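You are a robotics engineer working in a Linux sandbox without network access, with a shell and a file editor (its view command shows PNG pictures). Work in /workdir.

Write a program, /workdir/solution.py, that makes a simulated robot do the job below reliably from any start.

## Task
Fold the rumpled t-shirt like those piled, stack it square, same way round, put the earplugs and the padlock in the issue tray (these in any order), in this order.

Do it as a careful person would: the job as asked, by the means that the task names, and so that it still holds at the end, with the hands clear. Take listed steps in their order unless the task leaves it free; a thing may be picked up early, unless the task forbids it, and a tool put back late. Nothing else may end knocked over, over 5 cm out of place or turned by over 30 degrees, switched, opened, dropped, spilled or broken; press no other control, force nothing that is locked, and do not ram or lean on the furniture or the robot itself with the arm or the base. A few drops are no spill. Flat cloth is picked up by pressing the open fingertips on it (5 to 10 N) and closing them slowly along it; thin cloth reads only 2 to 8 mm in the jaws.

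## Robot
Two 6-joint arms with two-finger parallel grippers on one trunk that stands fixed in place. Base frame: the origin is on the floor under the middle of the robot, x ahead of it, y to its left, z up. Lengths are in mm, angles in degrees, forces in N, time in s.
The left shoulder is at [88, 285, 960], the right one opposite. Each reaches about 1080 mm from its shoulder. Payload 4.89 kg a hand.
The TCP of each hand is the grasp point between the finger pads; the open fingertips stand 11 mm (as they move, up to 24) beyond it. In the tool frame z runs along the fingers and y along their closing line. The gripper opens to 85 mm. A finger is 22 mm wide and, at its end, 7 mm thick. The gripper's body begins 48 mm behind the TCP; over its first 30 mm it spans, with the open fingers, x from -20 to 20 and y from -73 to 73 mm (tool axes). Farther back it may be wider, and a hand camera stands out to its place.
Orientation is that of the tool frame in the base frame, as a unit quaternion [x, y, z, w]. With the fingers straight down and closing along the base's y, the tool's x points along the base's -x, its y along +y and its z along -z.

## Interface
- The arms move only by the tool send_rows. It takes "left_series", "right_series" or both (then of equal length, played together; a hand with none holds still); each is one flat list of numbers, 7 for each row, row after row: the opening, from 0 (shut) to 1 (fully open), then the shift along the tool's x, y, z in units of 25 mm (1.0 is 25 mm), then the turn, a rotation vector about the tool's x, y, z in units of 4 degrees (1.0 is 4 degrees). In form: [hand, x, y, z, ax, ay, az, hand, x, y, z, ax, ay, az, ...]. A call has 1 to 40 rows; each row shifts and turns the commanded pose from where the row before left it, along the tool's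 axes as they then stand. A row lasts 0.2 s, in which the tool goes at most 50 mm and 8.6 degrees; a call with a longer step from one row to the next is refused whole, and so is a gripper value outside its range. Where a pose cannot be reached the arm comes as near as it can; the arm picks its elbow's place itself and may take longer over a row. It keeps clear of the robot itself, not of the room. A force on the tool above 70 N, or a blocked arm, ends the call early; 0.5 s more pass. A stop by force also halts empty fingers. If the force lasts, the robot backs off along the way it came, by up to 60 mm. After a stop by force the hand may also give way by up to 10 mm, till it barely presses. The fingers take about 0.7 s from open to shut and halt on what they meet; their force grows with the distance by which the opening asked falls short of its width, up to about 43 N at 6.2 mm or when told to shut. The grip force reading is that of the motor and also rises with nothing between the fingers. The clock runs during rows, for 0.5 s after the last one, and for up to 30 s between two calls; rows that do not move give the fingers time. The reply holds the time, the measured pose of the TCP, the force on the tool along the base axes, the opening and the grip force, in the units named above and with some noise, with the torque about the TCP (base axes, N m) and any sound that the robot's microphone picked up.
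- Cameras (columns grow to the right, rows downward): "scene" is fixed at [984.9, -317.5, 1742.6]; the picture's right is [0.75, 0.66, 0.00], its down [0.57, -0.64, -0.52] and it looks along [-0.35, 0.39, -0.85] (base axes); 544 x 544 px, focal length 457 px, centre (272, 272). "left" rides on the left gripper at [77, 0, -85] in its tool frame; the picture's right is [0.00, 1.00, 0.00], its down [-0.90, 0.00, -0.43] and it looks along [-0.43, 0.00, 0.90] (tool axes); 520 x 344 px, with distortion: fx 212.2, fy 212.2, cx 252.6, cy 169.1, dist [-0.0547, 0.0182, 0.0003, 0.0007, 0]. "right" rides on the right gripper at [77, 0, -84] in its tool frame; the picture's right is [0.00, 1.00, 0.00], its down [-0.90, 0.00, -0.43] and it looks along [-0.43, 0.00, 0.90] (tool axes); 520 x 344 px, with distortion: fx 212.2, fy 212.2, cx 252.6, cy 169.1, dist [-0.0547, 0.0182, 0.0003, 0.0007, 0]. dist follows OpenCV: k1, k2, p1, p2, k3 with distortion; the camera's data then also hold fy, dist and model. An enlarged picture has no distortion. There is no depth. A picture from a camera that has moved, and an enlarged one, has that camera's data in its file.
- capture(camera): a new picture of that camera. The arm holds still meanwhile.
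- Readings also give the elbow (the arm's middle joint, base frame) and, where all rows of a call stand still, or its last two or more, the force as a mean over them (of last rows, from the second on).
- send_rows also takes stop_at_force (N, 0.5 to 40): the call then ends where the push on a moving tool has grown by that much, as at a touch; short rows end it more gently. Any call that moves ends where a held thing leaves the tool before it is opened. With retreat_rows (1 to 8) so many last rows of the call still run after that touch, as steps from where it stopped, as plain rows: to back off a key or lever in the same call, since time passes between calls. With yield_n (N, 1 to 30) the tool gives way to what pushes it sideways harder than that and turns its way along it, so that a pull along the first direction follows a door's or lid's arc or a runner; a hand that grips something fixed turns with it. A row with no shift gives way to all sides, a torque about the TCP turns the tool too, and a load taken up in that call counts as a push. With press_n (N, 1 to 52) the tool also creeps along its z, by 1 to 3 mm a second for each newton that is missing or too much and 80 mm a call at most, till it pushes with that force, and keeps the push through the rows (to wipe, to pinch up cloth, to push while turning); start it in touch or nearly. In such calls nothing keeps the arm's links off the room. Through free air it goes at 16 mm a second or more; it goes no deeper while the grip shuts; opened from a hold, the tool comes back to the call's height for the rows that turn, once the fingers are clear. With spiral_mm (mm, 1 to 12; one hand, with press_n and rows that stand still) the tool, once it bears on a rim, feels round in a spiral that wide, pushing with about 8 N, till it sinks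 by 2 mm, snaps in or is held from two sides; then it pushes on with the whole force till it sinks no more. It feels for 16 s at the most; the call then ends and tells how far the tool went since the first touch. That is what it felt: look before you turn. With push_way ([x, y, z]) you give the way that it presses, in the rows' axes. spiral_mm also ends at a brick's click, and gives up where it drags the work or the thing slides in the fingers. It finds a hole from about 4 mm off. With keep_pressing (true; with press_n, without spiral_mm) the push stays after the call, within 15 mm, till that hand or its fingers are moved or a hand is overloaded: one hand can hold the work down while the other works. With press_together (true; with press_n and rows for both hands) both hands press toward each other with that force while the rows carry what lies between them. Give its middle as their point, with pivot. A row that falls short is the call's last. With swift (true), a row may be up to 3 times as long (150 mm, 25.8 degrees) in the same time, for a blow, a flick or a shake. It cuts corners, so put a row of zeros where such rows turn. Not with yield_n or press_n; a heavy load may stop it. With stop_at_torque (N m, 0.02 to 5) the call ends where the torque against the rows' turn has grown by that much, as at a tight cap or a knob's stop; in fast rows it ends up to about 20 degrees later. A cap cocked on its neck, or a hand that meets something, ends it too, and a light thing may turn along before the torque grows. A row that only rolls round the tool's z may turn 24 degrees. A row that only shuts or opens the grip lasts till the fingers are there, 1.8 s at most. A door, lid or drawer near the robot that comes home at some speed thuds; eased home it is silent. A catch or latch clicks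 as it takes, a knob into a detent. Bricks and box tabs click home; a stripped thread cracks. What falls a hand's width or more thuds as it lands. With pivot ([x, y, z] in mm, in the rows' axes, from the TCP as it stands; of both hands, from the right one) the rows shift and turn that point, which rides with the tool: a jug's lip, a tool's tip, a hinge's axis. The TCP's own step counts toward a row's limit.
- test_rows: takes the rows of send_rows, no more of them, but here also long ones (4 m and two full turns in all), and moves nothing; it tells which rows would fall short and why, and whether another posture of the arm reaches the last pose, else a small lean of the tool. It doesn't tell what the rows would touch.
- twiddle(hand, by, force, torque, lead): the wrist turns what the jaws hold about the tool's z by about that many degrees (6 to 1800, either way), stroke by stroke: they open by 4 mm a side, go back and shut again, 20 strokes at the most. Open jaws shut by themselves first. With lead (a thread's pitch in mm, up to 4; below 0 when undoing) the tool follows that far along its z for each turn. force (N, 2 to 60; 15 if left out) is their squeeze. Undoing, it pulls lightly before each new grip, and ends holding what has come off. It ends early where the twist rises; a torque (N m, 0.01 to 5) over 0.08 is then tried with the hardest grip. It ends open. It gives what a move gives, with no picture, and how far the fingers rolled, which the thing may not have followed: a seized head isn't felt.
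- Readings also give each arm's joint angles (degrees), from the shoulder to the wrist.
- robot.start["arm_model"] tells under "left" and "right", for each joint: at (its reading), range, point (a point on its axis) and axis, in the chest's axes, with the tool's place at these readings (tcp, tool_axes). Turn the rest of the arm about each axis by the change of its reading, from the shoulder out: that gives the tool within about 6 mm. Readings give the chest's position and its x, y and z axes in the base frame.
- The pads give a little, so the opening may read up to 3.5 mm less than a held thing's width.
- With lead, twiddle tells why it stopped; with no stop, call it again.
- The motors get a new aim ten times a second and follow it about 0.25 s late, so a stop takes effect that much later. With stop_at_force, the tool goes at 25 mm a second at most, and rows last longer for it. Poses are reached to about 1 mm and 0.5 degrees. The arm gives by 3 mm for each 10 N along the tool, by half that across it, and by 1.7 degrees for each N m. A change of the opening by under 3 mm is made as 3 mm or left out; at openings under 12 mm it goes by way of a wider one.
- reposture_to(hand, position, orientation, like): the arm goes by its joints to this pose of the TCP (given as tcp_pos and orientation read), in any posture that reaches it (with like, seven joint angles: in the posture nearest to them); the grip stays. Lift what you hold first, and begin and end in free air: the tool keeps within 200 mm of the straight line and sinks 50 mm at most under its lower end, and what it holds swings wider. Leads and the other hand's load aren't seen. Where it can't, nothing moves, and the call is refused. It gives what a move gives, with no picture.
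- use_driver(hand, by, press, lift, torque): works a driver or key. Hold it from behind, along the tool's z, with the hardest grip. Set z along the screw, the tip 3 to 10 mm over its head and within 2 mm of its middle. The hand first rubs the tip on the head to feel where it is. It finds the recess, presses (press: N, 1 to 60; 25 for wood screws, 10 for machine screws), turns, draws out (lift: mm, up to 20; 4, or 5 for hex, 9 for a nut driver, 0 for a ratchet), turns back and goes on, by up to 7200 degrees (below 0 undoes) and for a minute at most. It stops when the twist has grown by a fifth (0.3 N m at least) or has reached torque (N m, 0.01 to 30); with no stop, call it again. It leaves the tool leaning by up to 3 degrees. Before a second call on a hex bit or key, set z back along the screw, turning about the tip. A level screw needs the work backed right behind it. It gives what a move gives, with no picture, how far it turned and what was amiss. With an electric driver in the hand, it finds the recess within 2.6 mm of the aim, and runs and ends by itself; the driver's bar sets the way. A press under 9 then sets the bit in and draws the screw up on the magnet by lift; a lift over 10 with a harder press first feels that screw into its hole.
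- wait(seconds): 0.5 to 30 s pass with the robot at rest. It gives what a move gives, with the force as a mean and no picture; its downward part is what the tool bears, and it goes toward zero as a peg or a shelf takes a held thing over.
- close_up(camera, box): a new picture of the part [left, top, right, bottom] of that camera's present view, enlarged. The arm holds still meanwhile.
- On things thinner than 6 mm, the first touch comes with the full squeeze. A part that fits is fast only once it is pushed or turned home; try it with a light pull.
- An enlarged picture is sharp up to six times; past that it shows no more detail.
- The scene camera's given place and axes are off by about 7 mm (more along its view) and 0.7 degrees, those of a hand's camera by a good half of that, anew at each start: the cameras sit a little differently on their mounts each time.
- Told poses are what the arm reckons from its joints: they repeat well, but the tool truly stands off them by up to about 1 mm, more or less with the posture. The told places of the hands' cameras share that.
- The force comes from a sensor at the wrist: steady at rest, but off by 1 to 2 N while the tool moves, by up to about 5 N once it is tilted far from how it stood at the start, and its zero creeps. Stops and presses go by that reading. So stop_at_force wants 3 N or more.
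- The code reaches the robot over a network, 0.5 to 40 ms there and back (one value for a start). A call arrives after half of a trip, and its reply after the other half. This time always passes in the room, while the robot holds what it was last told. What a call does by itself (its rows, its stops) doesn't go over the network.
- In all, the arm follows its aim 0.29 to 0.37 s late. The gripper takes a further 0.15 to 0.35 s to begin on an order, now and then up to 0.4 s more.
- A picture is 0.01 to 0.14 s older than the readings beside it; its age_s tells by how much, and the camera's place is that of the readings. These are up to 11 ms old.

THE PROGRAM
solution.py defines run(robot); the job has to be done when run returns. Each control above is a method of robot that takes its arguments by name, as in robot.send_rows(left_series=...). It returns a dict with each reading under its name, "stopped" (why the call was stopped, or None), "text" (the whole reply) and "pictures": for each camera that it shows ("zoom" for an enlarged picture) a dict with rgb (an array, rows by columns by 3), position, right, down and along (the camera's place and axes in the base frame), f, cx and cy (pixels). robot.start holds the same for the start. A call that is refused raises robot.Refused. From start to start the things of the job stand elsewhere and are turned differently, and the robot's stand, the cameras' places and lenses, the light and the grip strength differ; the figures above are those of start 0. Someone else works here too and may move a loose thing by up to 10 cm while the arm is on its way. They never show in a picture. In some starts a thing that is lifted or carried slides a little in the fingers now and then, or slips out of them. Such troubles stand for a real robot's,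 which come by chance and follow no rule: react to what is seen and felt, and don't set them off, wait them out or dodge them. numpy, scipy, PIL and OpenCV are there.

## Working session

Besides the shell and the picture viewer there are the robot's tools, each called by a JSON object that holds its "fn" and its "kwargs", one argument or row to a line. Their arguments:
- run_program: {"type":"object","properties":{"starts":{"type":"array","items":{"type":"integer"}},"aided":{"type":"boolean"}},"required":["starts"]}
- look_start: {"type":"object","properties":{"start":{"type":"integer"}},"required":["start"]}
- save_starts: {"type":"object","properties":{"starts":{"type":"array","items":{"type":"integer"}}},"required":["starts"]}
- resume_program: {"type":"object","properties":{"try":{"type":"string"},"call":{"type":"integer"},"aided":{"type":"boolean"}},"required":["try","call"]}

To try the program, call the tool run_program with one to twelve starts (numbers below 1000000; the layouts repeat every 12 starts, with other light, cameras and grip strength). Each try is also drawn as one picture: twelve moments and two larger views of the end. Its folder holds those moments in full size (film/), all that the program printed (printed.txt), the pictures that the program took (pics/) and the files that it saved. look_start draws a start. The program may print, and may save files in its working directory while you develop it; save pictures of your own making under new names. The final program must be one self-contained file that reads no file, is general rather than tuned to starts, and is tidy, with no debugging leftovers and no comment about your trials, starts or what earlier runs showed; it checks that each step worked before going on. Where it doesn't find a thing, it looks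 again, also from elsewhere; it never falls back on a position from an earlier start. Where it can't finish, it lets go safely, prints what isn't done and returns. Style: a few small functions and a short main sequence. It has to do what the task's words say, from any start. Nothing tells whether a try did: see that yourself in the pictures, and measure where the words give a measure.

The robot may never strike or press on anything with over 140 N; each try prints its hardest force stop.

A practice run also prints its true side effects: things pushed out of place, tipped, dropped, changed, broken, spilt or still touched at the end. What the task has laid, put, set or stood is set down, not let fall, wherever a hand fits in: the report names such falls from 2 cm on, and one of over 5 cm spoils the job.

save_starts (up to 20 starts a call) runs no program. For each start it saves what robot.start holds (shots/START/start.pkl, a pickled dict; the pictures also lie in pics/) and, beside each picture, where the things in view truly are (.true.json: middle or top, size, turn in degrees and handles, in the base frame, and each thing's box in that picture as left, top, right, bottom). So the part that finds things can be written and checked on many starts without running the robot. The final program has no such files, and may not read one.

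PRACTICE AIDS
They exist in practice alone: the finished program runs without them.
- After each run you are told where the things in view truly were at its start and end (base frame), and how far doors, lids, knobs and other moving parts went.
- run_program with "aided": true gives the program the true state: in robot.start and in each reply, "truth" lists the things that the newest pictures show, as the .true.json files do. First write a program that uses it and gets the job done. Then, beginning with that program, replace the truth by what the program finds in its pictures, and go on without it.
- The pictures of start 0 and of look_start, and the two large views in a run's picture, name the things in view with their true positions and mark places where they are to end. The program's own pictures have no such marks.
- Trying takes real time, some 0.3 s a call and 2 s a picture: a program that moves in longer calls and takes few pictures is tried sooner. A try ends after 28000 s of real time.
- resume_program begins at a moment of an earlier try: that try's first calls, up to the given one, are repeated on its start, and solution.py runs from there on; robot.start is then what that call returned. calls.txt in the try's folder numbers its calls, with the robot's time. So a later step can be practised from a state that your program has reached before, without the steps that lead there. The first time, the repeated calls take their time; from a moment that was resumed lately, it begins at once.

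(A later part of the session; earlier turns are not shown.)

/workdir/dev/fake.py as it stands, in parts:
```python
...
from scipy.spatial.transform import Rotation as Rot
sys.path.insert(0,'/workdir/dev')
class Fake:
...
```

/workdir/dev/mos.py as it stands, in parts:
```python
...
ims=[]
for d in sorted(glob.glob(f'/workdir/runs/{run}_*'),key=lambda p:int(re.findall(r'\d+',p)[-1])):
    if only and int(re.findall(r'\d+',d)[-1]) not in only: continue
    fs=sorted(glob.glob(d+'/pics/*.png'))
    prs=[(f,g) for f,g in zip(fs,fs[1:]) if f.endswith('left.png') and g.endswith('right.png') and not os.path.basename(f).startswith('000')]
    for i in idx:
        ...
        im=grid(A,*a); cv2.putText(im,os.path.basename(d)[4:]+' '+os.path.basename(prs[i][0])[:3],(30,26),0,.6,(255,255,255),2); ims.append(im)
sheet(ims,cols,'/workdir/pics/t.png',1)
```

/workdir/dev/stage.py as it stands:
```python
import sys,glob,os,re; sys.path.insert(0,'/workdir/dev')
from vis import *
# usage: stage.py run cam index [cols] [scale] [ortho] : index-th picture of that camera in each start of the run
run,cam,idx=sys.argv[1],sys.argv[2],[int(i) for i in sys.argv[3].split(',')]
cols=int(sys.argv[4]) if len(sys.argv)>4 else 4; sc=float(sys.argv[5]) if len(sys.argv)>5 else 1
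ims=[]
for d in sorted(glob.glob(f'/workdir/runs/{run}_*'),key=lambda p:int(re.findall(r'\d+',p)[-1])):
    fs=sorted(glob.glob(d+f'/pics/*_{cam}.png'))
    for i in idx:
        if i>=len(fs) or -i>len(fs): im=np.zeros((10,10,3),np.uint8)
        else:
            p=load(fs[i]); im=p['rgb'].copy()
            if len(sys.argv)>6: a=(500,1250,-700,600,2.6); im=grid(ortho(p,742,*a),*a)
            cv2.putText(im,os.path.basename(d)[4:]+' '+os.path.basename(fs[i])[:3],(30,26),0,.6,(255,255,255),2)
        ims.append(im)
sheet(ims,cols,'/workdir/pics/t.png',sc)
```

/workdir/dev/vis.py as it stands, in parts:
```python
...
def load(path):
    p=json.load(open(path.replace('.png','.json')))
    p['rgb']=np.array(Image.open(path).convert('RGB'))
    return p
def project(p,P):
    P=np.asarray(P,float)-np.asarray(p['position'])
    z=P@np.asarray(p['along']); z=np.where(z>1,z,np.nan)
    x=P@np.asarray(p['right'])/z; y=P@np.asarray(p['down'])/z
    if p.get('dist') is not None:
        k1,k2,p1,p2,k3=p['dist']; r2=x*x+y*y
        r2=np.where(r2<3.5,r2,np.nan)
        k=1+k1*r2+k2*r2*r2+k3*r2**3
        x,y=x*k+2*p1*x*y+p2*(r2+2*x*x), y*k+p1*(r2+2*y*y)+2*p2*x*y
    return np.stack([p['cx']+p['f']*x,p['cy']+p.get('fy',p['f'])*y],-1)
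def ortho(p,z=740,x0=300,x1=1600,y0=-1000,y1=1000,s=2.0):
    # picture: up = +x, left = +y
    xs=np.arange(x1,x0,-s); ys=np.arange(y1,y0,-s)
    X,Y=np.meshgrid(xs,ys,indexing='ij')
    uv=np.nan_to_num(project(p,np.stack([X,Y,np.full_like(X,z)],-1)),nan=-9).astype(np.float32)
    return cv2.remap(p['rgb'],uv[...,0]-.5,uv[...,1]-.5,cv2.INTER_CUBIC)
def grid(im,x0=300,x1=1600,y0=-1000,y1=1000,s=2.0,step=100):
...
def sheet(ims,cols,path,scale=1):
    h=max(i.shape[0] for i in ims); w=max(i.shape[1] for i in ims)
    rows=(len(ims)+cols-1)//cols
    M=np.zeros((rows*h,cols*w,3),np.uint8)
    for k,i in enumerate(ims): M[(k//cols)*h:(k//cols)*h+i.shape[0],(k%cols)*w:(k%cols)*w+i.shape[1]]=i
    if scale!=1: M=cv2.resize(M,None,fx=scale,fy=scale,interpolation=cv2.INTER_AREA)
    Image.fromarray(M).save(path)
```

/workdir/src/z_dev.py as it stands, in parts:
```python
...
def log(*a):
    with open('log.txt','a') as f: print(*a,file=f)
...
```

{"fn": "run_program", "kwargs": {
  "starts": [36,37,38,39,40,41,42,43,44,45,46,47],
  "aided": true
}}

```text
start 36: the program ran to its end; ended at 415 s after 270 calls; force stops 0; side effects: shirt pile was pushed out of place; picture: runs/014_start36/film.png
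truly, at the start (base frame, mm): rumpled orange t-shirt middle [859.0, 139.0, 759.0], its own corners (two of the hem, then the upper outer ends) [[758.0, 264.0, 743.0], [861.0, 79.0, 755.0], [821.0, 199.0, 741.0], [827.0, 369.0, 741.0]], the middle of its top edge [894.0, 227.0, 742.0], 26% lying open; earplugs middle [666.0, -253.0, 751.0], turned -71.0 degrees; issue tray top [812.0, 546.0, 744.0], turned -70.0 degrees; padlock middle [685.0, -85.0, 750.0], turned 17.0 degrees; issue tray middle [812.0, 546.0, 757.0], turned -70.0 degrees
truly, at the end (base frame, mm): rumpled orange t-shirt middle [852.0, 79.0, 775.0], its own corners (two of the hem, then the upper outer ends) [[869.0, 177.0, 761.0], [938.0, -62.0, 793.0], [858.0, 79.0, 743.0], [822.0, 121.0, 749.0]], the middle of its top edge [849.0, 135.0, 755.0], 17% lying open; earplugs middle [786.0, 136.0, 764.0], turned -102.0 degrees; issue tray top [812.0, 548.0, 744.0], turned -71.0 degrees; padlock middle [662.0, -399.0, 750.0], turned 0.0 degrees
Not done: return pile: the fingers met something beside the pile
Not done: fill tray: the fingers met something at the earplugs

start 37: the program ran to its end; ended at 376 s after 225 calls; force stops 0; side effects: shirt pile was pushed out of place; picture: runs/014_start37/film.png
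truly, at the start (base frame, mm): rumpled orange t-shirt middle [867.0, 0.0, 759.0], its own corners (two of the hem, then the upper outer ends) [[783.0, 136.0, 743.0], [863.0, -60.0, 755.0], [837.0, 64.0, 741.0], [865.0, 232.0, 741.0]], the middle of its top edge [913.0, 83.0, 742.0], 25% lying open; earplugs middle [752.0, -313.0, 751.0], turned -88.0 degrees; issue tray top [941.0, 336.0, 744.0], turned -92.0 degrees; padlock middle [712.0, -486.0, 750.0], turned -170.0 degrees; folded orange t-shirt middle [944.0, -511.0, 769.0], turned -90.0 degrees
truly, at the end (base frame, mm): rumpled orange t-shirt middle [907.0, -82.0, 769.0], its own corners (two of the hem, then the upper outer ends) [[871.0, -112.0, 742.0], [996.0, 37.0, 751.0], [798.0, -53.0, 749.0], [809.0, -79.0, 749.0]], the middle of its top edge [799.0, -75.0, 754.0], 20% lying open; earplugs middle [704.0, -413.0, 751.0], turned -90.0 degrees; issue tray top [943.0, 344.0, 744.0], turned -92.0 degrees; padlock middle [706.0, -525.0, 750.0], turned 180.0 degrees
Not done: stack: a pose is out of reach
Not done: return pile: the pile cannot be seen
Not done: fill tray: the tray does not go to its place

start 38: the program ran to its end; ended at 409 s after 261 calls; force stops 0; side effects: none; picture: runs/014_start38/film.png
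truly, at the start (base frame, mm): rumpled orange t-shirt middle [821.0, 0.0, 759.0], its own corners (two of the hem, then the upper outer ends) [[756.0, 146.0, 743.0], [808.0, -59.0, 755.0], [800.0, 68.0, 741.0], [850.0, 230.0, 741.0]], the middle of its top edge [877.0, 75.0, 742.0], 26% lying open; earplugs middle [664.0, -359.0, 751.0], turned -95.0 degrees; issue tray top [810.0, 367.0, 744.0], turned -57.0 degrees; padlock middle [679.0, -541.0, 750.0], turned -178.0 degrees
truly, at the end (base frame, mm): rumpled orange t-shirt middle [925.0, -476.0, 790.0], its own corners (two of the hem, then the upper outer ends) [[953.0, -385.0, 787.0], [940.0, -611.0, 786.0], [1085.0, -456.0, 782.0], [1043.0, -439.0, 786.0]], the middle of its top edge [1026.0, -424.0, 790.0], 31% lying open; earplugs middle [831.0, 414.0, 755.0], turned -56.0 degrees; issue tray top [802.0, 383.0, 744.0], turned -56.0 degrees; padlock middle [767.0, 352.0, 754.0], turned -145.0 degrees

start 39: the program ran to its end; ended at 243 s after 183 calls; force stops 1, the hardest at 70 N; side effects: work shirt on the floor; picture: runs/014_start39/film.png
truly, at the start (base frame, mm): rumpled orange t-shirt middle [771.0, 103.0, 759.0], its own corners (two of the hem, then the upper outer ends) [[691.0, 241.0, 743.0], [764.0, 43.0, 755.0], [743.0, 168.0, 741.0], [776.0, 335.0, 741.0]], the middle of its top edge [819.0, 184.0, 742.0], 26% lying open; earplugs middle [630.0, -181.0, 751.0], turned -77.0 degrees; issue tray top [852.0, 445.0, 744.0], turned -107.0 degrees; padlock middle [636.0, -393.0, 750.0], turned -179.0 degrees
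truly, at the end (base frame, mm): rumpled orange t-shirt middle [472.0, -156.0, 19.0], its own corners (two of the hem, then the upper outer ends) [[589.0, -382.0, 10.0], [246.0, -346.0, 2.0], [268.0, -146.0, 24.0], [634.0, -177.0, 1.0]], the middle of its top edge [533.0, -16.0, 35.0], 34% lying open; earplugs middle [900.0, 438.0, 755.0], turned -107.0 degrees; issue tray top [856.0, 454.0, 744.0], turned -108.0 degrees; padlock middle [806.0, 451.0, 754.0], turned 163.0 degrees
Not done: spread: stopped in row 1 (right hand): the force on the tool passed its limit at 70 N (the readings are from after the stop); the commanded pose is now the measured one

start 40: the program ran to its end; ended at 253 s after 162 calls; force stops 0; side effects: shirt pile was pushed out of place; picture: runs/014_start40/film.png
truly, at the start (base frame, mm): rumpled orange t-shirt middle [777.0, -17.0, 759.0], its own corners (two of the hem, then the upper outer ends) [[667.0, 100.0, 743.0], [784.0, -77.0, 755.0], [735.0, 40.0, 741.0], [729.0, 210.0, 741.0]], the middle of its top edge [805.0, 73.0, 742.0], 26% lying open; earplugs middle [643.0, -306.0, 751.0], turned -99.0 degrees; issue tray top [751.0, 359.0, 744.0], turned -60.0 degrees; padlock middle [640.0, -533.0, 750.0], turned -169.0 degrees; issue tray middle [751.0, 359.0, 757.0], turned -60.0 degrees
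truly, at the end (base frame, mm): rumpled orange t-shirt middle [752.0, 205.0, 753.0], its own corners (two of the hem, then the upper outer ends) [[704.0, 42.0, 742.0], [816.0, 102.0, 741.0], [747.0, 360.0, 749.0], [688.0, 315.0, 741.0]], the middle of its top edge [698.0, 309.0, 750.0], 29% lying open; earplugs middle [611.0, -412.0, 751.0], turned -90.0 degrees; issue tray top [750.0, 545.0, 744.0], turned -90.0 degrees; padlock middle [610.0, -522.0, 750.0], turned -180.0 degrees; folded orange t-shirt middle [765.0, -180.0, 769.0], turned 6.0 degrees; folded orange t-shirt middle [765.0, -164.0, 749.0], turned 2.0 degrees
Not done: stack: a pose is out of reach
Not done: return pile: a pose is out of reach
Not done: fill tray: a pose is out of reach
error

start 41: the program ran to its end; ended at 289 s after 188 calls; force stops 0; side effects: shirt pile was pushed out of place; picture: runs/014_start41/film.png
truly, at the start (base frame, mm): rumpled orange t-shirt middle [726.0, 194.0, 759.0], its own corners (two of the hem, then the upper outer ends) [[620.0, 313.0, 743.0], [732.0, 133.0, 755.0], [686.0, 252.0, 741.0], [685.0, 422.0, 741.0]], the middle of its top edge [757.0, 283.0, 742.0], 26% lying open; earplugs middle [621.0, -187.0, 751.0], turned -90.0 degrees; issue tray top [769.0, 557.0, 744.0], turned -72.0 degrees; padlock middle [619.0, -295.0, 750.0], turned -178.0 degrees; issue tray middle [769.0, 557.0, 757.0], turned -72.0 degrees; folded orange t-shirt middle [860.0, -294.0, 769.0], turned -92.0 degrees; folded orange t-shirt middle [877.0, -305.0, 749.0], turned -95.0 degrees
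truly, at the end (base frame, mm): rumpled orange t-shirt middle [742.0, 188.0, 753.0], its own corners (two of the hem, then the upper outer ends) [[679.0, 50.0, 741.0], [799.0, 73.0, 742.0], [725.0, 325.0, 754.0], [695.0, 307.0, 743.0]], the middle of its top edge [710.0, 294.0, 761.0], 29% lying open; earplugs middle [607.0, -413.0, 751.0], turned -90.0 degrees; issue tray top [769.0, 547.0, 744.0], turned -90.0 degrees; folded orange t-shirt middle [742.0, -201.0, 769.0], turned 5.0 degrees; folded orange t-shirt middle [742.0, -185.0, 749.0], turned 2.0 degrees
Not done: stack: a pose is out of reach
Not done: return pile: stopped in row 1 (left hand): the arm was blocked (arm near the other arm); the commanded pose is now the measured one
Not done: fill tray: a pose is out of reach
error

start 42: the program ran to its end; ended at 202 s after 144 calls; force stops 0; side effects: none; picture: runs/014_start42/film.png
truly, at the start (base frame, mm): rumpled orange t-shirt middle [846.0, 115.0, 759.0], its own corners (two of the hem, then the upper outer ends) [[754.0, 246.0, 743.0], [844.0, 54.0, 755.0], [812.0, 177.0, 741.0], [830.0, 346.0, 741.0]], the middle of its top edge [886.0, 200.0, 742.0], 26% lying open; earplugs middle [697.0, -318.0, 751.0], turned -79.0 degrees; issue tray top [881.0, 445.0, 744.0], turned -83.0 degrees; padlock middle [707.0, -433.0, 750.0], turned 176.0 degrees; folded orange t-shirt middle [975.0, -398.0, 769.0], turned -94.0 degrees
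truly, at the end (base frame, mm): rumpled orange t-shirt middle [752.0, -121.0, 786.0], its own corners (two of the hem, then the upper outer ends) [[650.0, -135.0, 742.0], [664.0, -212.0, 759.0], [783.0, -90.0, 742.0], [815.0, -92.0, 781.0]], the middle of its top edge [790.0, -44.0, 764.0], 11% lying open; earplugs middle [657.0, -415.0, 751.0], turned -90.0 degrees; issue tray top [875.0, 450.0, 744.0], turned -83.0 degrees; padlock middle [661.0, -526.0, 750.0], turned 179.0 degrees
Not done: spread: the right hand holds nothing
Not done: fill tray: the tray does not go to its place

start 43: the program ran to its end; ended at 416 s after 273 calls; force stops 0; side effects: none; picture: runs/014_start43/film.png
truly, at the start (base frame, mm): rumpled orange t-shirt middle [792.0, 136.0, 759.0], its own corners (two of the hem, then the upper outer ends) [[678.0, 249.0, 743.0], [802.0, 76.0, 755.0], [748.0, 191.0, 741.0], [736.0, 361.0, 741.0]], the middle of its top edge [817.0, 227.0, 742.0], 25% lying open; earplugs middle [675.0, -257.0, 751.0], turned 127.0 degrees; issue tray top [770.0, 555.0, 744.0], turned -90.0 degrees; padlock middle [686.0, -355.0, 750.0], turned -174.0 degrees; folded orange t-shirt middle [922.0, -350.0, 769.0], turned -87.0 degrees; folded orange t-shirt middle [939.0, -354.0, 749.0], turned -89.0 degrees
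truly, at the end (base frame, mm): rumpled orange t-shirt middle [941.0, -333.0, 790.0], its own corners (two of the hem, then the upper outer ends) [[991.0, -246.0, 784.0], [1006.0, -441.0, 784.0], [1080.0, -301.0, 784.0], [1052.0, -272.0, 788.0]], the middle of its top edge [1065.0, -271.0, 791.0], 31% lying open; earplugs middle [818.0, 566.0, 755.0], turned 89.0 degrees; issue tray top [769.0, 568.0, 744.0], turned -91.0 degrees; padlock middle [723.0, 552.0, 754.0], turned 179.0 degrees

start 44: the program ran to its end; ended at 283 s after 172 calls; force stops 0; side effects: shirt pile was pushed out of place; picture: runs/014_start44/film.png
truly, at the start (base frame, mm): rumpled orange t-shirt middle [728.0, 80.0, 759.0], its own corners (two of the hem, then the upper outer ends) [[628.0, 205.0, 743.0], [730.0, 20.0, 755.0], [690.0, 140.0, 741.0], [698.0, 311.0, 741.0]], the middle of its top edge [763.0, 168.0, 742.0], 25% lying open; earplugs middle [663.0, -265.0, 751.0], turned -82.0 degrees; issue tray top [820.0, 431.0, 744.0], turned -93.0 degrees; padlock middle [632.0, -387.0, 750.0], turned -178.0 degrees; folded orange t-shirt middle [897.0, -380.0, 769.0], turned -91.0 degrees; issue tray middle [820.0, 431.0, 757.0], turned -93.0 degrees; folded orange t-shirt middle [914.0, -390.0, 749.0], turned -94.0 degrees
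truly, at the end (base frame, mm): rumpled orange t-shirt middle [754.0, 200.0, 754.0], its own corners (two of the hem, then the upper outer ends) [[712.0, 107.0, 741.0], [830.0, 120.0, 741.0], [740.0, 340.0, 741.0], [704.0, 322.0, 741.0]], the middle of its top edge [716.0, 304.0, 760.0], 30% lying open; issue tray top [821.0, 543.0, 744.0], turned -90.0 degrees; padlock middle [624.0, -534.0, 750.0], turned 180.0 degrees; folded orange t-shirt middle [759.0, -215.0, 769.0], turned 5.0 degrees; folded orange t-shirt middle [758.0, -198.0, 749.0], turned 2.0 degrees
Not done: stack: a pose is out of reach
Not done: return pile: a pose is out of reach
Not done: fill tray: a pose is out of reach
error

start 45: the program ran to its end; ended at 286 s after 207 calls; force stops 0; side effects: work shirt on the floor; picture: runs/014_start45/film.png
truly, at the start (base frame, mm): rumpled orange t-shirt middle [886.0, 98.0, 759.0], its own corners (two of the hem, then the upper outer ends) [[816.0, 242.0, 743.0], [876.0, 39.0, 755.0], [863.0, 165.0, 741.0], [908.0, 330.0, 741.0]], the middle of its top edge [940.0, 176.0, 742.0], 25% lying open; earplugs middle [723.0, -282.0, 751.0], turned -74.0 degrees; issue tray top [895.0, 442.0, 744.0], turned -113.0 degrees; padlock middle [725.0, -446.0, 750.0], turned -173.0 degrees; issue tray middle [895.0, 442.0, 757.0], turned -113.0 degrees
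truly, at the end (base frame, mm): rumpled orange t-shirt middle [575.0, 453.0, 29.0], its own corners (two of the hem, then the upper outer ends) [[658.0, 356.0, 2.0], [706.0, 427.0, 2.0], [411.0, 502.0, 25.0], [702.0, 460.0, 12.0]], the middle of its top edge [520.0, 544.0, 6.0], 18% lying open; earplugs middle [933.0, 438.0, 755.0], turned -112.0 degrees; issue tray top [898.0, 456.0, 744.0], turned -113.0 degrees; padlock middle [845.0, 456.0, 754.0], turned 157.0 degrees
Not done: tuck far side: the right hand holds nothing

start 46: the program ran to its end; ended at 297 s after 178 calls; force stops 1, the hardest at 98 N; side effects: shirt pile was pushed out of place; picture: runs/014_start46/film.png
truly, at the start (base frame, mm): rumpled orange t-shirt middle [855.0, 205.0, 759.0], its own corners (two of the hem, then the upper outer ends) [[749.0, 325.0, 743.0], [860.0, 144.0, 755.0], [815.0, 263.0, 741.0], [814.0, 433.0, 741.0]], the middle of its top edge [887.0, 294.0, 742.0], 26% lying open; earplugs middle [745.0, -109.0, 751.0], turned -113.0 degrees; issue tray top [832.0, 600.0, 744.0], turned -64.0 degrees; padlock middle [762.0, -294.0, 750.0], turned 169.0 degrees; issue tray middle [832.0, 600.0, 757.0], turned -64.0 degrees
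truly, at the end (base frame, mm): rumpled orange t-shirt middle [854.0, -91.0, 766.0], its own corners (two of the hem, then the upper outer ends) [[810.0, -243.0, 742.0], [908.0, -207.0, 741.0], [790.0, -62.0, 741.0], [801.0, -72.0, 744.0]], the middle of its top edge [788.0, 13.0, 742.0], 23% lying open; earplugs middle [711.0, -419.0, 751.0], turned -91.0 degrees; issue tray top [828.0, 601.0, 744.0], turned -65.0 degrees; padlock middle [708.0, -530.0, 750.0], turned 180.0 degrees
Not done: tuck lower half: a pose is out of reach
Not done: return pile: stopped in row 11 (right hand): the force on the tool passed its limit at 98 N (the readings are from after the stop); the commanded pose is now the measured one
Not done: fill tray: the tray does not go to its place

start 47: the program ran to its end; ended at 243 s after 180 calls; force stops 0; side effects: work shirt on the floor; picture: runs/014_start47/film.png
truly, at the start (base frame, mm): rumpled orange t-shirt middle [774.0, -9.0, 759.0], its own corners (two of the hem, then the upper outer ends) [[655.0, 98.0, 743.0], [787.0, -68.0, 755.0], [727.0, 44.0, 741.0], [706.0, 213.0, 741.0]], the middle of its top edge [795.0, 84.0, 742.0], 26% lying open; earplugs middle [649.0, -249.0, 751.0], turned 115.0 degrees; issue tray top [721.0, 385.0, 744.0], turned -57.0 degrees; padlock middle [628.0, -511.0, 750.0], turned 164.0 degrees; issue tray middle [721.0, 385.0, 757.0], turned -57.0 degrees
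truly, at the end (base frame, mm): rumpled orange t-shirt middle [549.0, -180.0, 42.0], its own corners (two of the hem, then the upper outer ends) [[643.0, -275.0, 2.0], [558.0, -257.0, 32.0], [619.0, -225.0, 1.0], [474.0, -111.0, 1.0]], the middle of its top edge [566.0, -127.0, 2.0], 12% lying open; earplugs middle [756.0, 414.0, 755.0], turned 123.0 degrees; issue tray top [722.0, 391.0, 744.0], turned -57.0 degrees; padlock middle [690.0, 353.0, 754.0], turned -147.0 degrees
Not done: tuck far side: the left hand holds nothing
```

```bash
cd /workdir; cut -c1-185 runs/014_start43/log.txt | sed -n '/== (spread/,/== (fill/p'; python3 dev/stage.py 014 zoom 0,1 4 0.8
```

```text
#72 t=79.0 w=145 == (spread)
#75 t=81.1 w=150 heap (centre=([788., 150.]), yaw=95.7, length=0, width=0)
#77 t=87.1 w=178 touch | l [845, 336, 765] F[0, 0, 3] w46.7 g0.9 | r [690, -199, 1255] F[-1, 0, 0] w85.1 g0.0
#78 t=89.3 w=210 shut | l [845, 336, 768] F[-2, 0, 7] w6.1 g16.6 | r [690, -200, 1255] F[0, 0, 0] w85.1 g0.1
#81 t=94.5 w=302 corner ([656. 252.] local [114. 122.])
    lifted own [[652, 254, 742], [813, 121, 757], [738, 213, 741], [874, 457, 895]] neck [834, 360, 794] open 0.26 top 999.0
#83 t=98.2 w=384 touch | l [882, 395, 996] F[-1, 0, 0] w5.8 g15.9 | r [678, 242, 765] F[0, 0, 1] w38.1 g0.2
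#84 t=103.8 w=500 shut | l [882, 395, 996] F[-1, 0, 0] w5.8 g15.3 | r [679, 242, 766] F[1, 0, 8] w3.2 g3.3
#88 t=112.8 w=687 taut | l [749, 308, 1336] F[2, -8, 1] w6.1 g16.1 | r [899, -219, 1334] F[-5, 6, 1] w1.9 g23.8
    hang own [[908, -217, 1305], [912, -195, 855], [782, 299, 794], [757, 325, 1240]] neck [728, 287, 1132] open 0.1 top 1354.0
#91 t=122.2 w=910 laid | l [551, 325, 722] F[1, -8, 2] w6.1 g16.5 | r [551, -229, 721] F[-2, 6, 1] w1.9 g23.7
#93 t=126.0 w=987 == (tuck_far_side)
    spread own [[613, -160, 607], [971, -181, 742], [1022, 364, 741], [589, 293, 473]] neck [697, 294, 742] open 0.58 top 781.0
#97 t=128.7 w=1006 seam ([972. -24.] 91.3)
#97 t=128.7 w=1006 line ([843. 367.] [ 856. -178.] 545)
#100 t=135.7 w=1081 touch | l [842, 341, 767] F[0, 0, 2] w43.2 g0.1 | r [856, -154, 765] F[0, -1, 2] w42.2 g0.4
#101 t=141.3 w=1215 shut | l [843, 341, 768] F[0, -1, 6] w3.5 g23.9 | r [857, -154, 766] F[1, 0, 7] w5.1 g5.1
#104 t=149.5 w=1405 taut | l [555, 410, 1198] F[0, -4, -1] w3.5 g23.3 | r [556, -143, 1198] F[0, 3, -1] w4.5 g3.1
    hang2 own [[556, -143, 814], [570, -137, 1087], [616, 393, 1022], [532, 340, 677]] neck [580, 411, 995] open 0.1 top 1190.0
#106 t=155.5 w=1547 laid2 | l [920, 371, 778] F[-1, -4, 1] w3.5 g23.6 | r [917, -184, 777] F[0, 4, 1] w4.5 g2.9
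#108 t=158.1 w=1588 == (tuck_near_side)
    fold1 own [[598, -183, 701], [840, -161, 742], [769, 356, 741], [593, 316, 554]] neck [744, 358, 742] open 0.57 top 784.0
#112 t=161.1 w=1598 far fold ([940.  65.] 90.9)
#112 t=161.1 w=1598 line ([652. 416.] [ 672. -188.] 605)
#115 t=168.4 w=1681 touch | l [651, 395, 768] F[-1, 0, 2] w42.9 g0.0 | r [671, -166, 765] F[0, 0, 2] w42.9 g0.1
#116 t=174.6 w=1839 shut | l [670, 395, 768] F[-2, 1, 7] w7.7 g10.4 | r [689, -165, 767] F[0, 1, 6] w3.8 g23.8
#117 t=178.0 w=1930 carried | l [854, 399, 957] F[0, 0, 0] w6.7 g9.8 | r [873, -166, 957] F[0, 0, -1] w3.8 g23.7
#118 t=181.2 w=2003 carried | l [666, 396, 773] F[1, 0, 4] w7.0 g9.7 | r [685, -167, 772] F[0, 0, 2] w3.8 g23.2
#120 t=184.8 w=2072 == (tuck_lower_half)
    fold2 own [[756, -197, 742], [840, -161, 741], [768, 357, 741], [742, 342, 751]] neck [749, 372, 766] open 0.45 top 785.0
#124 t=187.8 w=2082 strip (centre=([807., 114.]), yaw=92.5, length=(607.9), width=(262.4))
#124 t=187.8 w=2082 across ([699.  83.] [940.  94.] 241)
#127 t=195.8 w=2166 touch | l [724, 43, 769] F[0, 0, 2] w43.2 g0.5 | r [917, 55, 769] F[-1, -1, 3] w43.2 g0.2
#128 t=202.0 w=2298 shut | l [725, 61, 770] F[0, -1, 7] w2.9 g24.2 | r [917, 74, 770] F[-1, -1, 7] w4.5 g7.7
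#129 t=205.0 w=2355 carried | l [712, 194, 947] F[0, 0, -1] w2.9 g23.7 | r [917, 203, 948] F[-3, -1, 1] w3.8 g6.4
#130 t=208.2 w=2426 carried | l [718, 58, 778] F[0, 1, 2] w2.9 g23.8 | r [923, 67, 779] F[-1, 1, 2] w4.5 g7.3
#132 t=210.8 w=2480 == (park_items)
#144 t=217.9 w=2506 == (stack)
    packet own [[761, 79, 742], [882, 161, 741], [769, 356, 741], [744, 340, 750]] neck [752, 369, 765] open 0.29 top 791.0
#148 t=220.7 w=2514 packet (centre=([814., 228.]), yaw=91.4, length=(373.4), width=(290.8))
#151 t=224.0 w=2522 pile (centre=([ 921., -446.]), yaw=4.1, length=352.7, width=288.1)
#154 t=233.2 w=2546 dragged | l [689, 381, 1255] F[-1, 0, 0] w84.8 g0.0 | r [887, -210, 786] F[0, -6, 8] w86.1 g0.9
#157 t=236.2 w=2556 pile (centre=([ 915., -212.]), yaw=3.9, length=352.1, width=287.1)
    staged pile [919, -207, 768] -87.0
    staged pile0 [935, -211, 749] -89.0
#160 t=245.3 w=2574 squeezed | l [867, -56, 774] F[0, 1, 0] w25.3 g0.0 | r [885, -370, 772] F[0, -1, 0] w25.9 g0.1
#161 t=253.1 w=2600 turned | l [674, -222, 772] F[-5, 0, 1] w25.3 g0.1 | r [976, -191, 774] F[5, -1, 2] w25.6 g0.1
#166 t=259.9 w=2614 pile (centre=([ 828., -166.]), yaw=93.1, length=360.8, width=286.1)
    turned pile [822, -164, 769] 4.0
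    turned pile0 [827, -148, 749] -1.0
#166 t=259.9 w=2614 across ([674. 112.] [962. 119.] 289)
#169 t=268.1 w=2694 touch | l [704, 72, 780] F[0, 0, 2] w42.2 g0.3 | r [932, 79, 778] F[-1, -1, 4] w42.2 g0.5
#170 t=270.5 w=2760 shut | l [706, 73, 780] F[-1, 3, 7] w4.8 g24.0 | r [932, 79, 776] F[-2, -1, 5] w3.5 g23.7
#171 t=276.9 w=2912 slid | l [718, -325, 820] F[0, 1, 3] w4.5 g23.5 | r [956, -314, 816] F[-1, 2, 3] w3.5 g24.2
#176 t=284.3 w=2966 pile (centre=([ 839., -153.]), yaw=93.8, length=408.5, width=327.4)
    stacked own [[743, -95, 784], [939, -102, 785], [809, -10, 784], [777, -35, 788]] neck [778, -23, 791] open 0.31 top 826.0
    stacked pile [822, -164, 769] 4.0
    stacked pile0 [827, -148, 749] -1.0
#177 t=284.3 w=2967 == (return_pile)
#180 t=294.5 w=3001 squeezed | l [660, -204, 772] F[-1, 0, 0] w25.6 g0.0 | r [1024, -184, 773] F[-1, 0, 1] w25.6 g0.1
  text: ['left hand out of reach, approached as far as the arm can: row 29 (row 29: joint 3 at its end (1 is at the shoulder); short by 9.0 mm and 2.0 degrees)']
#181 t=300.9 w=3116 turned | l [847, -68, 774] F[-1, 3, 2] w25.6 g0.0 | r [878, -394, 774] F[0, 0, 0] w25.6 g0.0
#186 t=307.3 w=3151 pile (centre=([ 931., -212.]), yaw=18.2, length=417.4, width=323.5)
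#190 t=317.5 w=3208 pushed | l [694, 378, 1254] F[0, 0, 0] w85.1 g0.0 | r [918, -174, 762] F[-1, 2, 1] w72.3 g0.1
#194 t=322.3 w=3228 pile (centre=([ 957., -333.]), yaw=11.1, length=418.4, width=322.6)
    home own [[991, -246, 784], [1006, -441, 784], [1080, -301, 784], [1052, -272, 788]] neck [1065, -271, 791] open 0.31 top 826.0
    home pile [932, -330, 769] -74.0
    home pile0 [941, -332, 749] -73.0
#195 t=322.3 w=3229 == (fill_tray)
```

View /workdir/runs/014_start43/film.png

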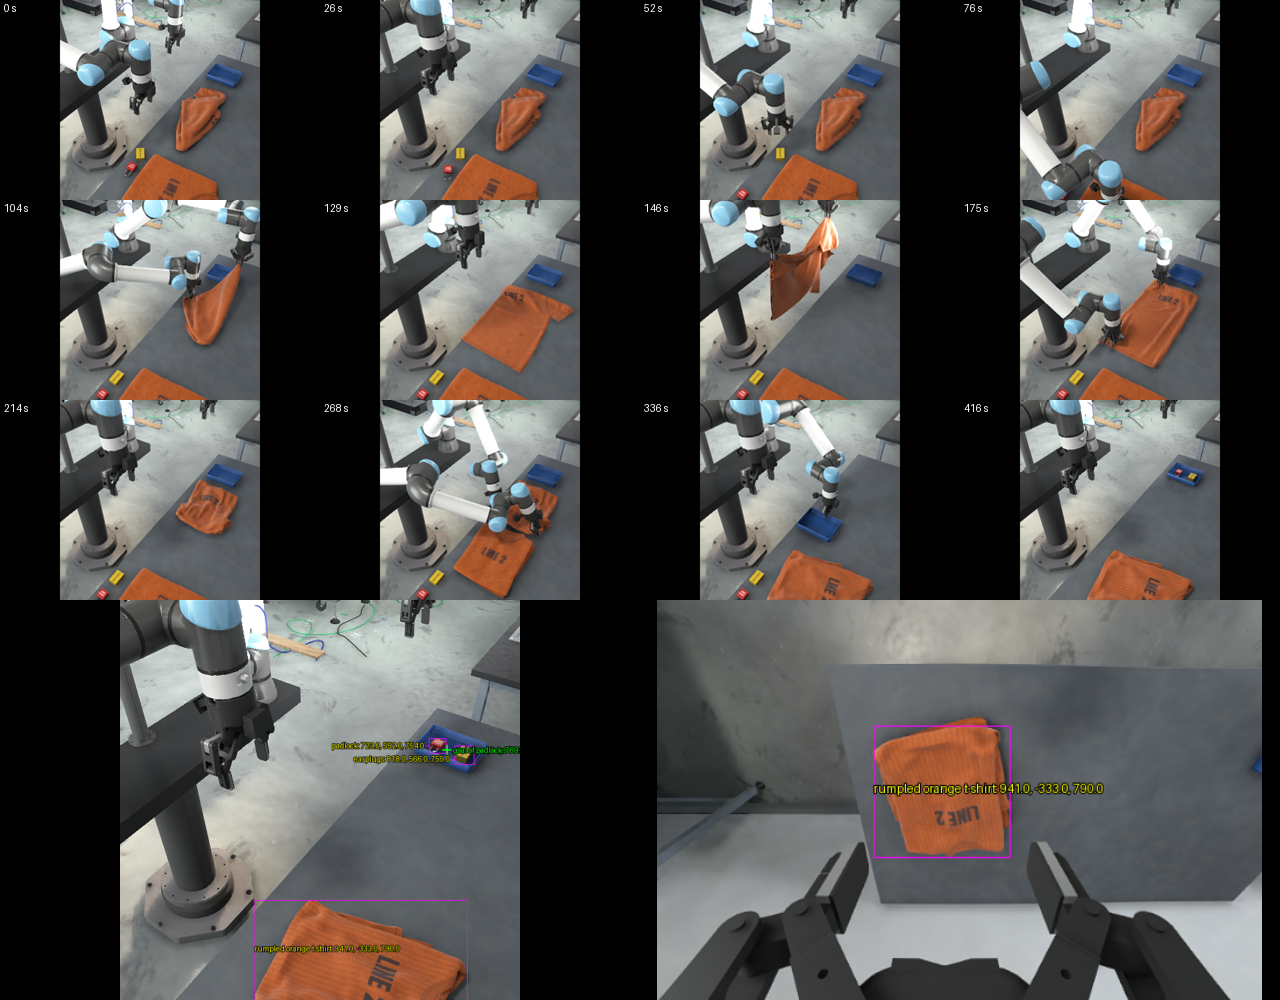

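```bash
cd /workdir; cat > dev/st.py <<'E'
import sys,glob,os,re; sys.path.insert(0,'/workdir/dev')
from vis import *
# usage: st.py run stages cols scale [starts] [x0,x1,y0,y1] : top view at the look that precedes the k-th scene picture; stage = name in the log
run=sys.argv[1]; stages=sys.argv[2].split(','); cols=int(sys.argv[3]); s=float(sys.argv[4])
only=[int(i) for i in sys.argv[5].split(',')] if len(sys.argv)>5 and sys.argv[5]!='-' else None
a=(*([int(v) for v in sys.argv[6].split(',')] if len(sys.argv)>6 else (540,1140,-420,520)),s)
Z={'stacked':790,'home':790,'packet':755,'fold2':750}
ims=[]
for d in sorted(glob.glob(f'/workdir/runs/{run}_*'),key=lambda p:int(re.findall(r'\d+',p)[-1])):
    if only and int(re.findall(r'\d+',d)[-1]) not in only: continue
    fs=sorted(glob.glob(d+'/pics/*.png'))
    prs=[(f,g) for f,g in zip(fs,fs[1:]) if f.endswith('left.png') and g.endswith('right.png') and not os.path.basename(f).startswith('000')]
    L=open(d+'/log.txt').read().split('\n'); row=[]
    for st in stages:
        name,_,nth=st.partition(':')
        hits=[i for i,l in enumerate(L) if l.strip().startswith(name+' own')]
        if len(hits)<=int(nth or 0): row.append(np.zeros((10,10,3),np.uint8)); continue
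        n=next((int(l[1:].split()[0]) for l in L[hits[int(nth or 0)]:] if l.startswith('#')),9999)
        f,g=[p for p in prs if int(os.path.basename(p[1])[:3])<=n+OFF][-1] if (OFF:=0)==0 else None
        P,Q=load(f),load(g); z=Z.get(name,744)
        A,B=ortho(P,z,*a),ortho(Q,z,*a)
        c=max(0,int((a[3]-(P['position'][1]+Q['position'][1])/2)/s)); A[:,c:]=B[:,c:]
        im=grid(A,*a); cv2.putText(im,os.path.basename(d)[9:]+' '+name,(30,30),0,.6,(255,255,255),2); row.append(im)
    if any(len(r)>10 for r in row): ims+=row
sheet(ims,cols,'/workdir/pics/t.png',1)
E
head -20 runs/014_start43/calls.txt | cut -c1-100; sed -n 95,99p runs/014_start43/calls.txt | cut -c1-100; ls runs/014_start43/pics/*.png | sed -n '45,60p'; for s in $(seq 36 47); do echo $s $(grep -h "heap (" runs/014_start$s/log.txt | grep -o "yaw=[0-9.]*") $(grep -h "corner (" runs/014_start$s/log.txt | grep -o "local.*") $(grep -m1 taut runs/014_start$s/log.txt | cut -d'|' -f2,3) $(grep "hang own" runs/014_start$s/log.txt | grep -o "neck [^o]*"); done
```

```text
1 2.2 s send_rows
2 2.2 s capture
3 2.2 s capture
4 3.4 s send_rows
5 3.4 s capture
6 3.4 s capture
7 4.6 s send_rows
8 4.6 s capture
9 4.6 s capture
10 5.8 s send_rows
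11 5.8 s capture
12 5.8 s capture
13 6.9 s send_rows
14 6.9 s capture
15 6.9 s capture
16 8.2 s send_rows
17 8.2 s capture
18 8.2 s capture
19 9.5 s send_rows
20 9.5 s capture
95 128.8 s capture
96 128.9 s capture
97 132.1 s send_rows
98 133.9 s send_rows
99 135.7 s send_rows
runs/014_start43/pics/145_left.png
runs/014_start43/pics/146_right.png
runs/014_start43/pics/147_scene.png
runs/014_start43/pics/159_left.png
runs/014_start43/pics/160_right.png
runs/014_start43/pics/162_left.png
runs/014_start43/pics/163_right.png
runs/014_start43/pics/165_left.png
runs/014_start43/pics/166_right.png
runs/014_start43/pics/168_left.png
runs/014_start43/pics/169_right.png
runs/014_start43/pics/171_left.png
runs/014_start43/pics/172_right.png
runs/014_start43/pics/173_scene.png
runs/014_start43/pics/175_left.png
runs/014_start43/pics/176_right.png
36 yaw=90.1 local [119. 121.]) l [832, 315, 1338] F[0, -7, -2] w6.8 g12.2 | r [928, -218, 1335] F[1, 6, -3] w3.6 g9.5 neck [814, 302, 1149]
37 yaw=80.8 local [110. 125.]) l [872, 179, 1338] F[0, -8, -2] w4.0 g37.6 | r [884, -363, 1336] F[-1, 5, 1] w2.5 g38.0 neck [884, 199, 1116]
38 yaw=73.8 local [109. 126.]) l [817, 181, 1338] F[-1, -9, 1] w5.6 g25.8 | r [815, -367, 1335] F[0, 7, -1] w2.4 g26.2 neck [769, 160, 1150]
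39 yaw=81.2 local [120. 120.]) l [775, 274, 1337] F[0, -10, 0] w5.2 g37.9 | r [786, -267, 1336] F[-1, 6, 0] w4.0 g9.9 neck [748, 268, 1146]
40 yaw=93.2 local [111. 129.]) l [741, 148, 1337] F[2, -5, -2] w5.0 g42.9 | r [869, -368, 1335] F[-2, 6, 2] w2.6 g41.9 neck [702, 136, 1150]
41 yaw=91.7 local [111. 120.]) l [667, 358, 1337] F[2, -8, 0] w5.8 g31.6 | r [830, -157, 1338] F[-2, 8, 0] w3.8 g9.6 neck [635, 340, 1144]
42 yaw=86.5 local [115. 119.]) l [828, 290, 1336] F[-2, -1, -2] w6.4 g15.5 | r [894, -248, 1335] F[0, 3, -1] w0.0 g25.2
43 yaw=95.7 local [114. 122.]) l [749, 308, 1336] F[2, -8, 1] w6.1 g16.1 | r [899, -219, 1334] F[-5, 6, 1] w1.9 g23.8 neck [728, 287, 1132]
44 yaw=91.6 local [123. 120.]) l [675, 243, 1335] F[2, -6, -2] w5.2 g31.6 | r [842, -267, 1338] F[-2, 4, -1] w2.8 g7.6 neck [646, 229, 1136]
45 yaw=77.5 local [123. 111.]) l [894, 275, 1335] F[0, -6, -3] w4.5 g24.0 | r [876, -267, 1337] F[0, 8, 0] w2.7 g23.9 neck [869, 276, 1117]
46 yaw=91.6 local [116. 125.]) l [825, 376, 1337] F[3, -8, 0] w4.4 g26.2 | r [937, -153, 1335] F[-2, 7, -1] w3.6 g26.5 neck [796, 335, 1139]
47 yaw=97.2 local [110. 127.]) l [698, 154, 1336] F[2, -8, 0] w4.4 g17.1 | r [917, -347, 1337] F[-3, 6, -1] w4.0 g4.9 neck [716, 195, 1130]
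```

```bash
cd /workdir; cut -c1-170 runs/014_start42/log.txt | sed -n '/== (spread/,/== (ret/p'; python3 dev/st.py 014 spread 4 2.0
```

```text
#71 t=77.3 w=155 == (spread)
#74 t=80.3 w=162 heap (centre=([840., 128.]), yaw=86.5, length=0, width=0)
#76 t=86.2 w=203 touch | l [924, 303, 765] F[0, 1, 2] w47.6 g0.4 | r [688, -200, 1256] F[0, 1, -1] w85.1 g0.0
#77 t=88.8 w=258 shut | l [924, 303, 767] F[-1, 0, 7] w6.9 g17.3 | r [688, -200, 1256] F[0, 0, 0] w85.1 g0.1
#80 t=94.9 w=394 corner ([728. 250.] local [115. 119.])
    lifted own [[730, 256, 742], [861, 94, 757], [805, 199, 741], [983, 416, 904]] neck [920, 332, 802] open 0.26 top 994.0
#82 t=98.2 w=455 touch | l [972, 355, 996] F[0, 0, -2] w6.4 g15.8 | r [748, 236, 766] F[0, 0, 0] w38.9 g0.5
#83 t=103.9 w=576 shut | l [972, 355, 996] F[0, 0, -1] w6.4 g15.7 | r [749, 236, 767] F[2, 0, 7] w3.7 g7.6
#87 t=113.6 w=829 taut | l [828, 290, 1336] F[-2, -1, -2] w6.4 g15.5 | r [894, -248, 1335] F[0, 3, -1] w0.0 g25.2
#87 t=113.6 w=829 FAILED spread: the right hand holds nothing | l [828, 290, 1336] F[-2, -1, -2] w6.4 g15.5 | r [894, -248, 1335] F[0, 3, -1] w0.0 g25.2
#91 t=122.5 w=1141 == (return_pile)
```

View /workdir/pics/t.png

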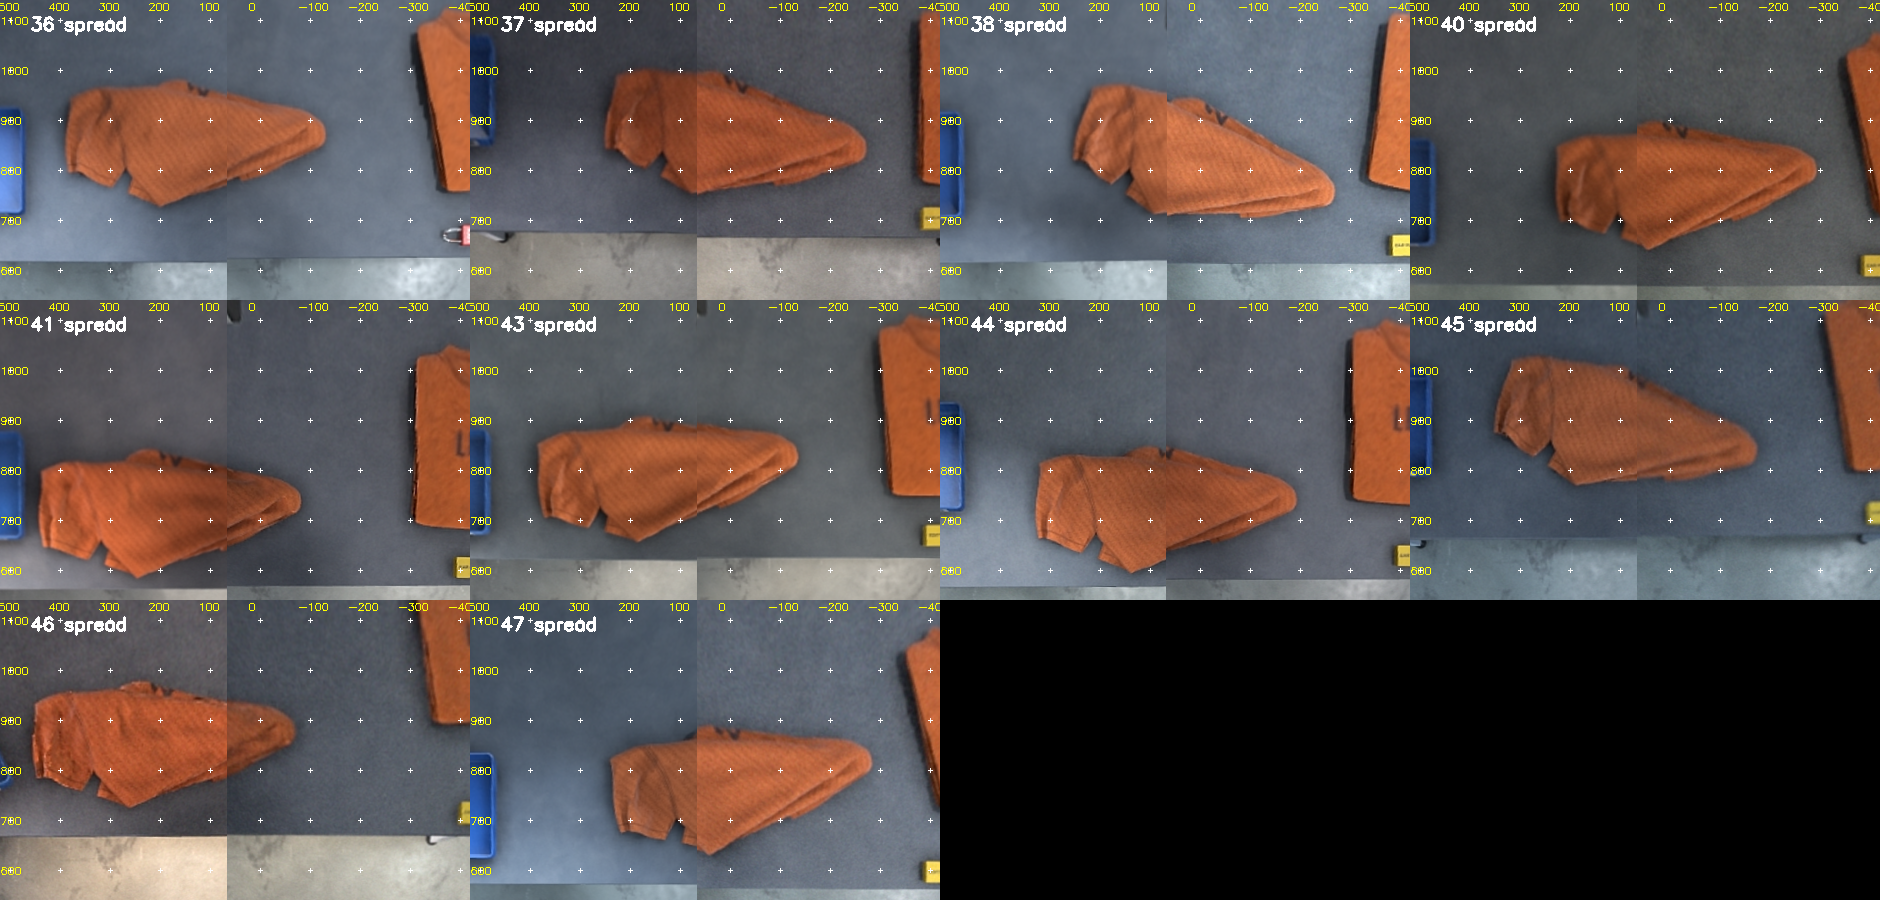

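```bash
cd /workdir; python3 - <<'E'
p='dev/st.py'; s=open(p).read()
s=s.replace("        f,g=[p for p in prs if int(os.path.basename(p[1])[:3])<=n+OFF][-1] if (OFF:=0)==0 else None\n","""        k=sum(1 for l in open(d+'/calls.txt') if l.split()[0].isdigit() and int(l.split()[0])<n and ('capture' in l or 'close_up' in l))
        taken=[f for f in fs if not os.path.basename(f).startswith('000')][:k]
        f,g=[p for p in prs if p[1] in taken][-1]
""")
s=s.replace("fs=sorted(glob.glob(d+'/pics/*.png'))","fs=sorted(glob.glob(d+'/pics/*.png'),key=lambda f:int(os.path.basename(f).split('_')[0]))")
open(p,'w').write(s)
E
python3 dev/st.py 014 spread 4 2.0
```

```text
(no output)
```

View /workdir/pics/t.png

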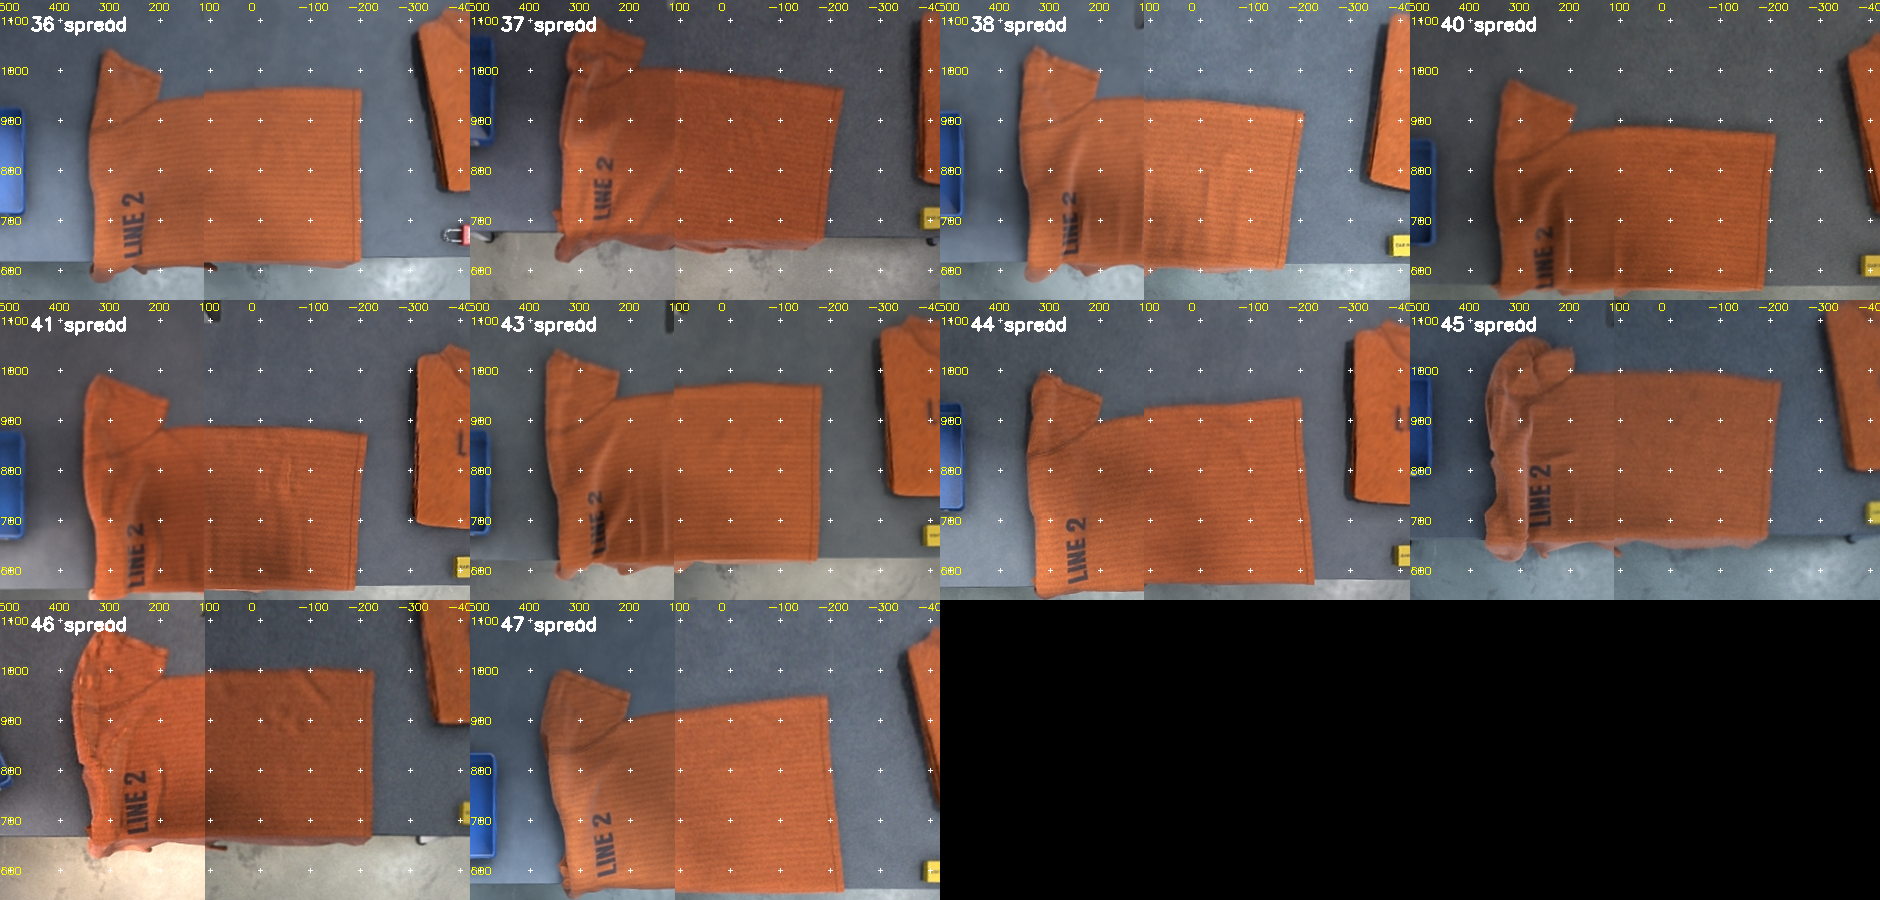

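```bash
cd /workdir; python3 dev/st.py 014 fold1,fold2,packet,stacked 4 2.0 36,37,38,40,41,43,44,46 560,1060,-420,520
```

```text
(no output)
```

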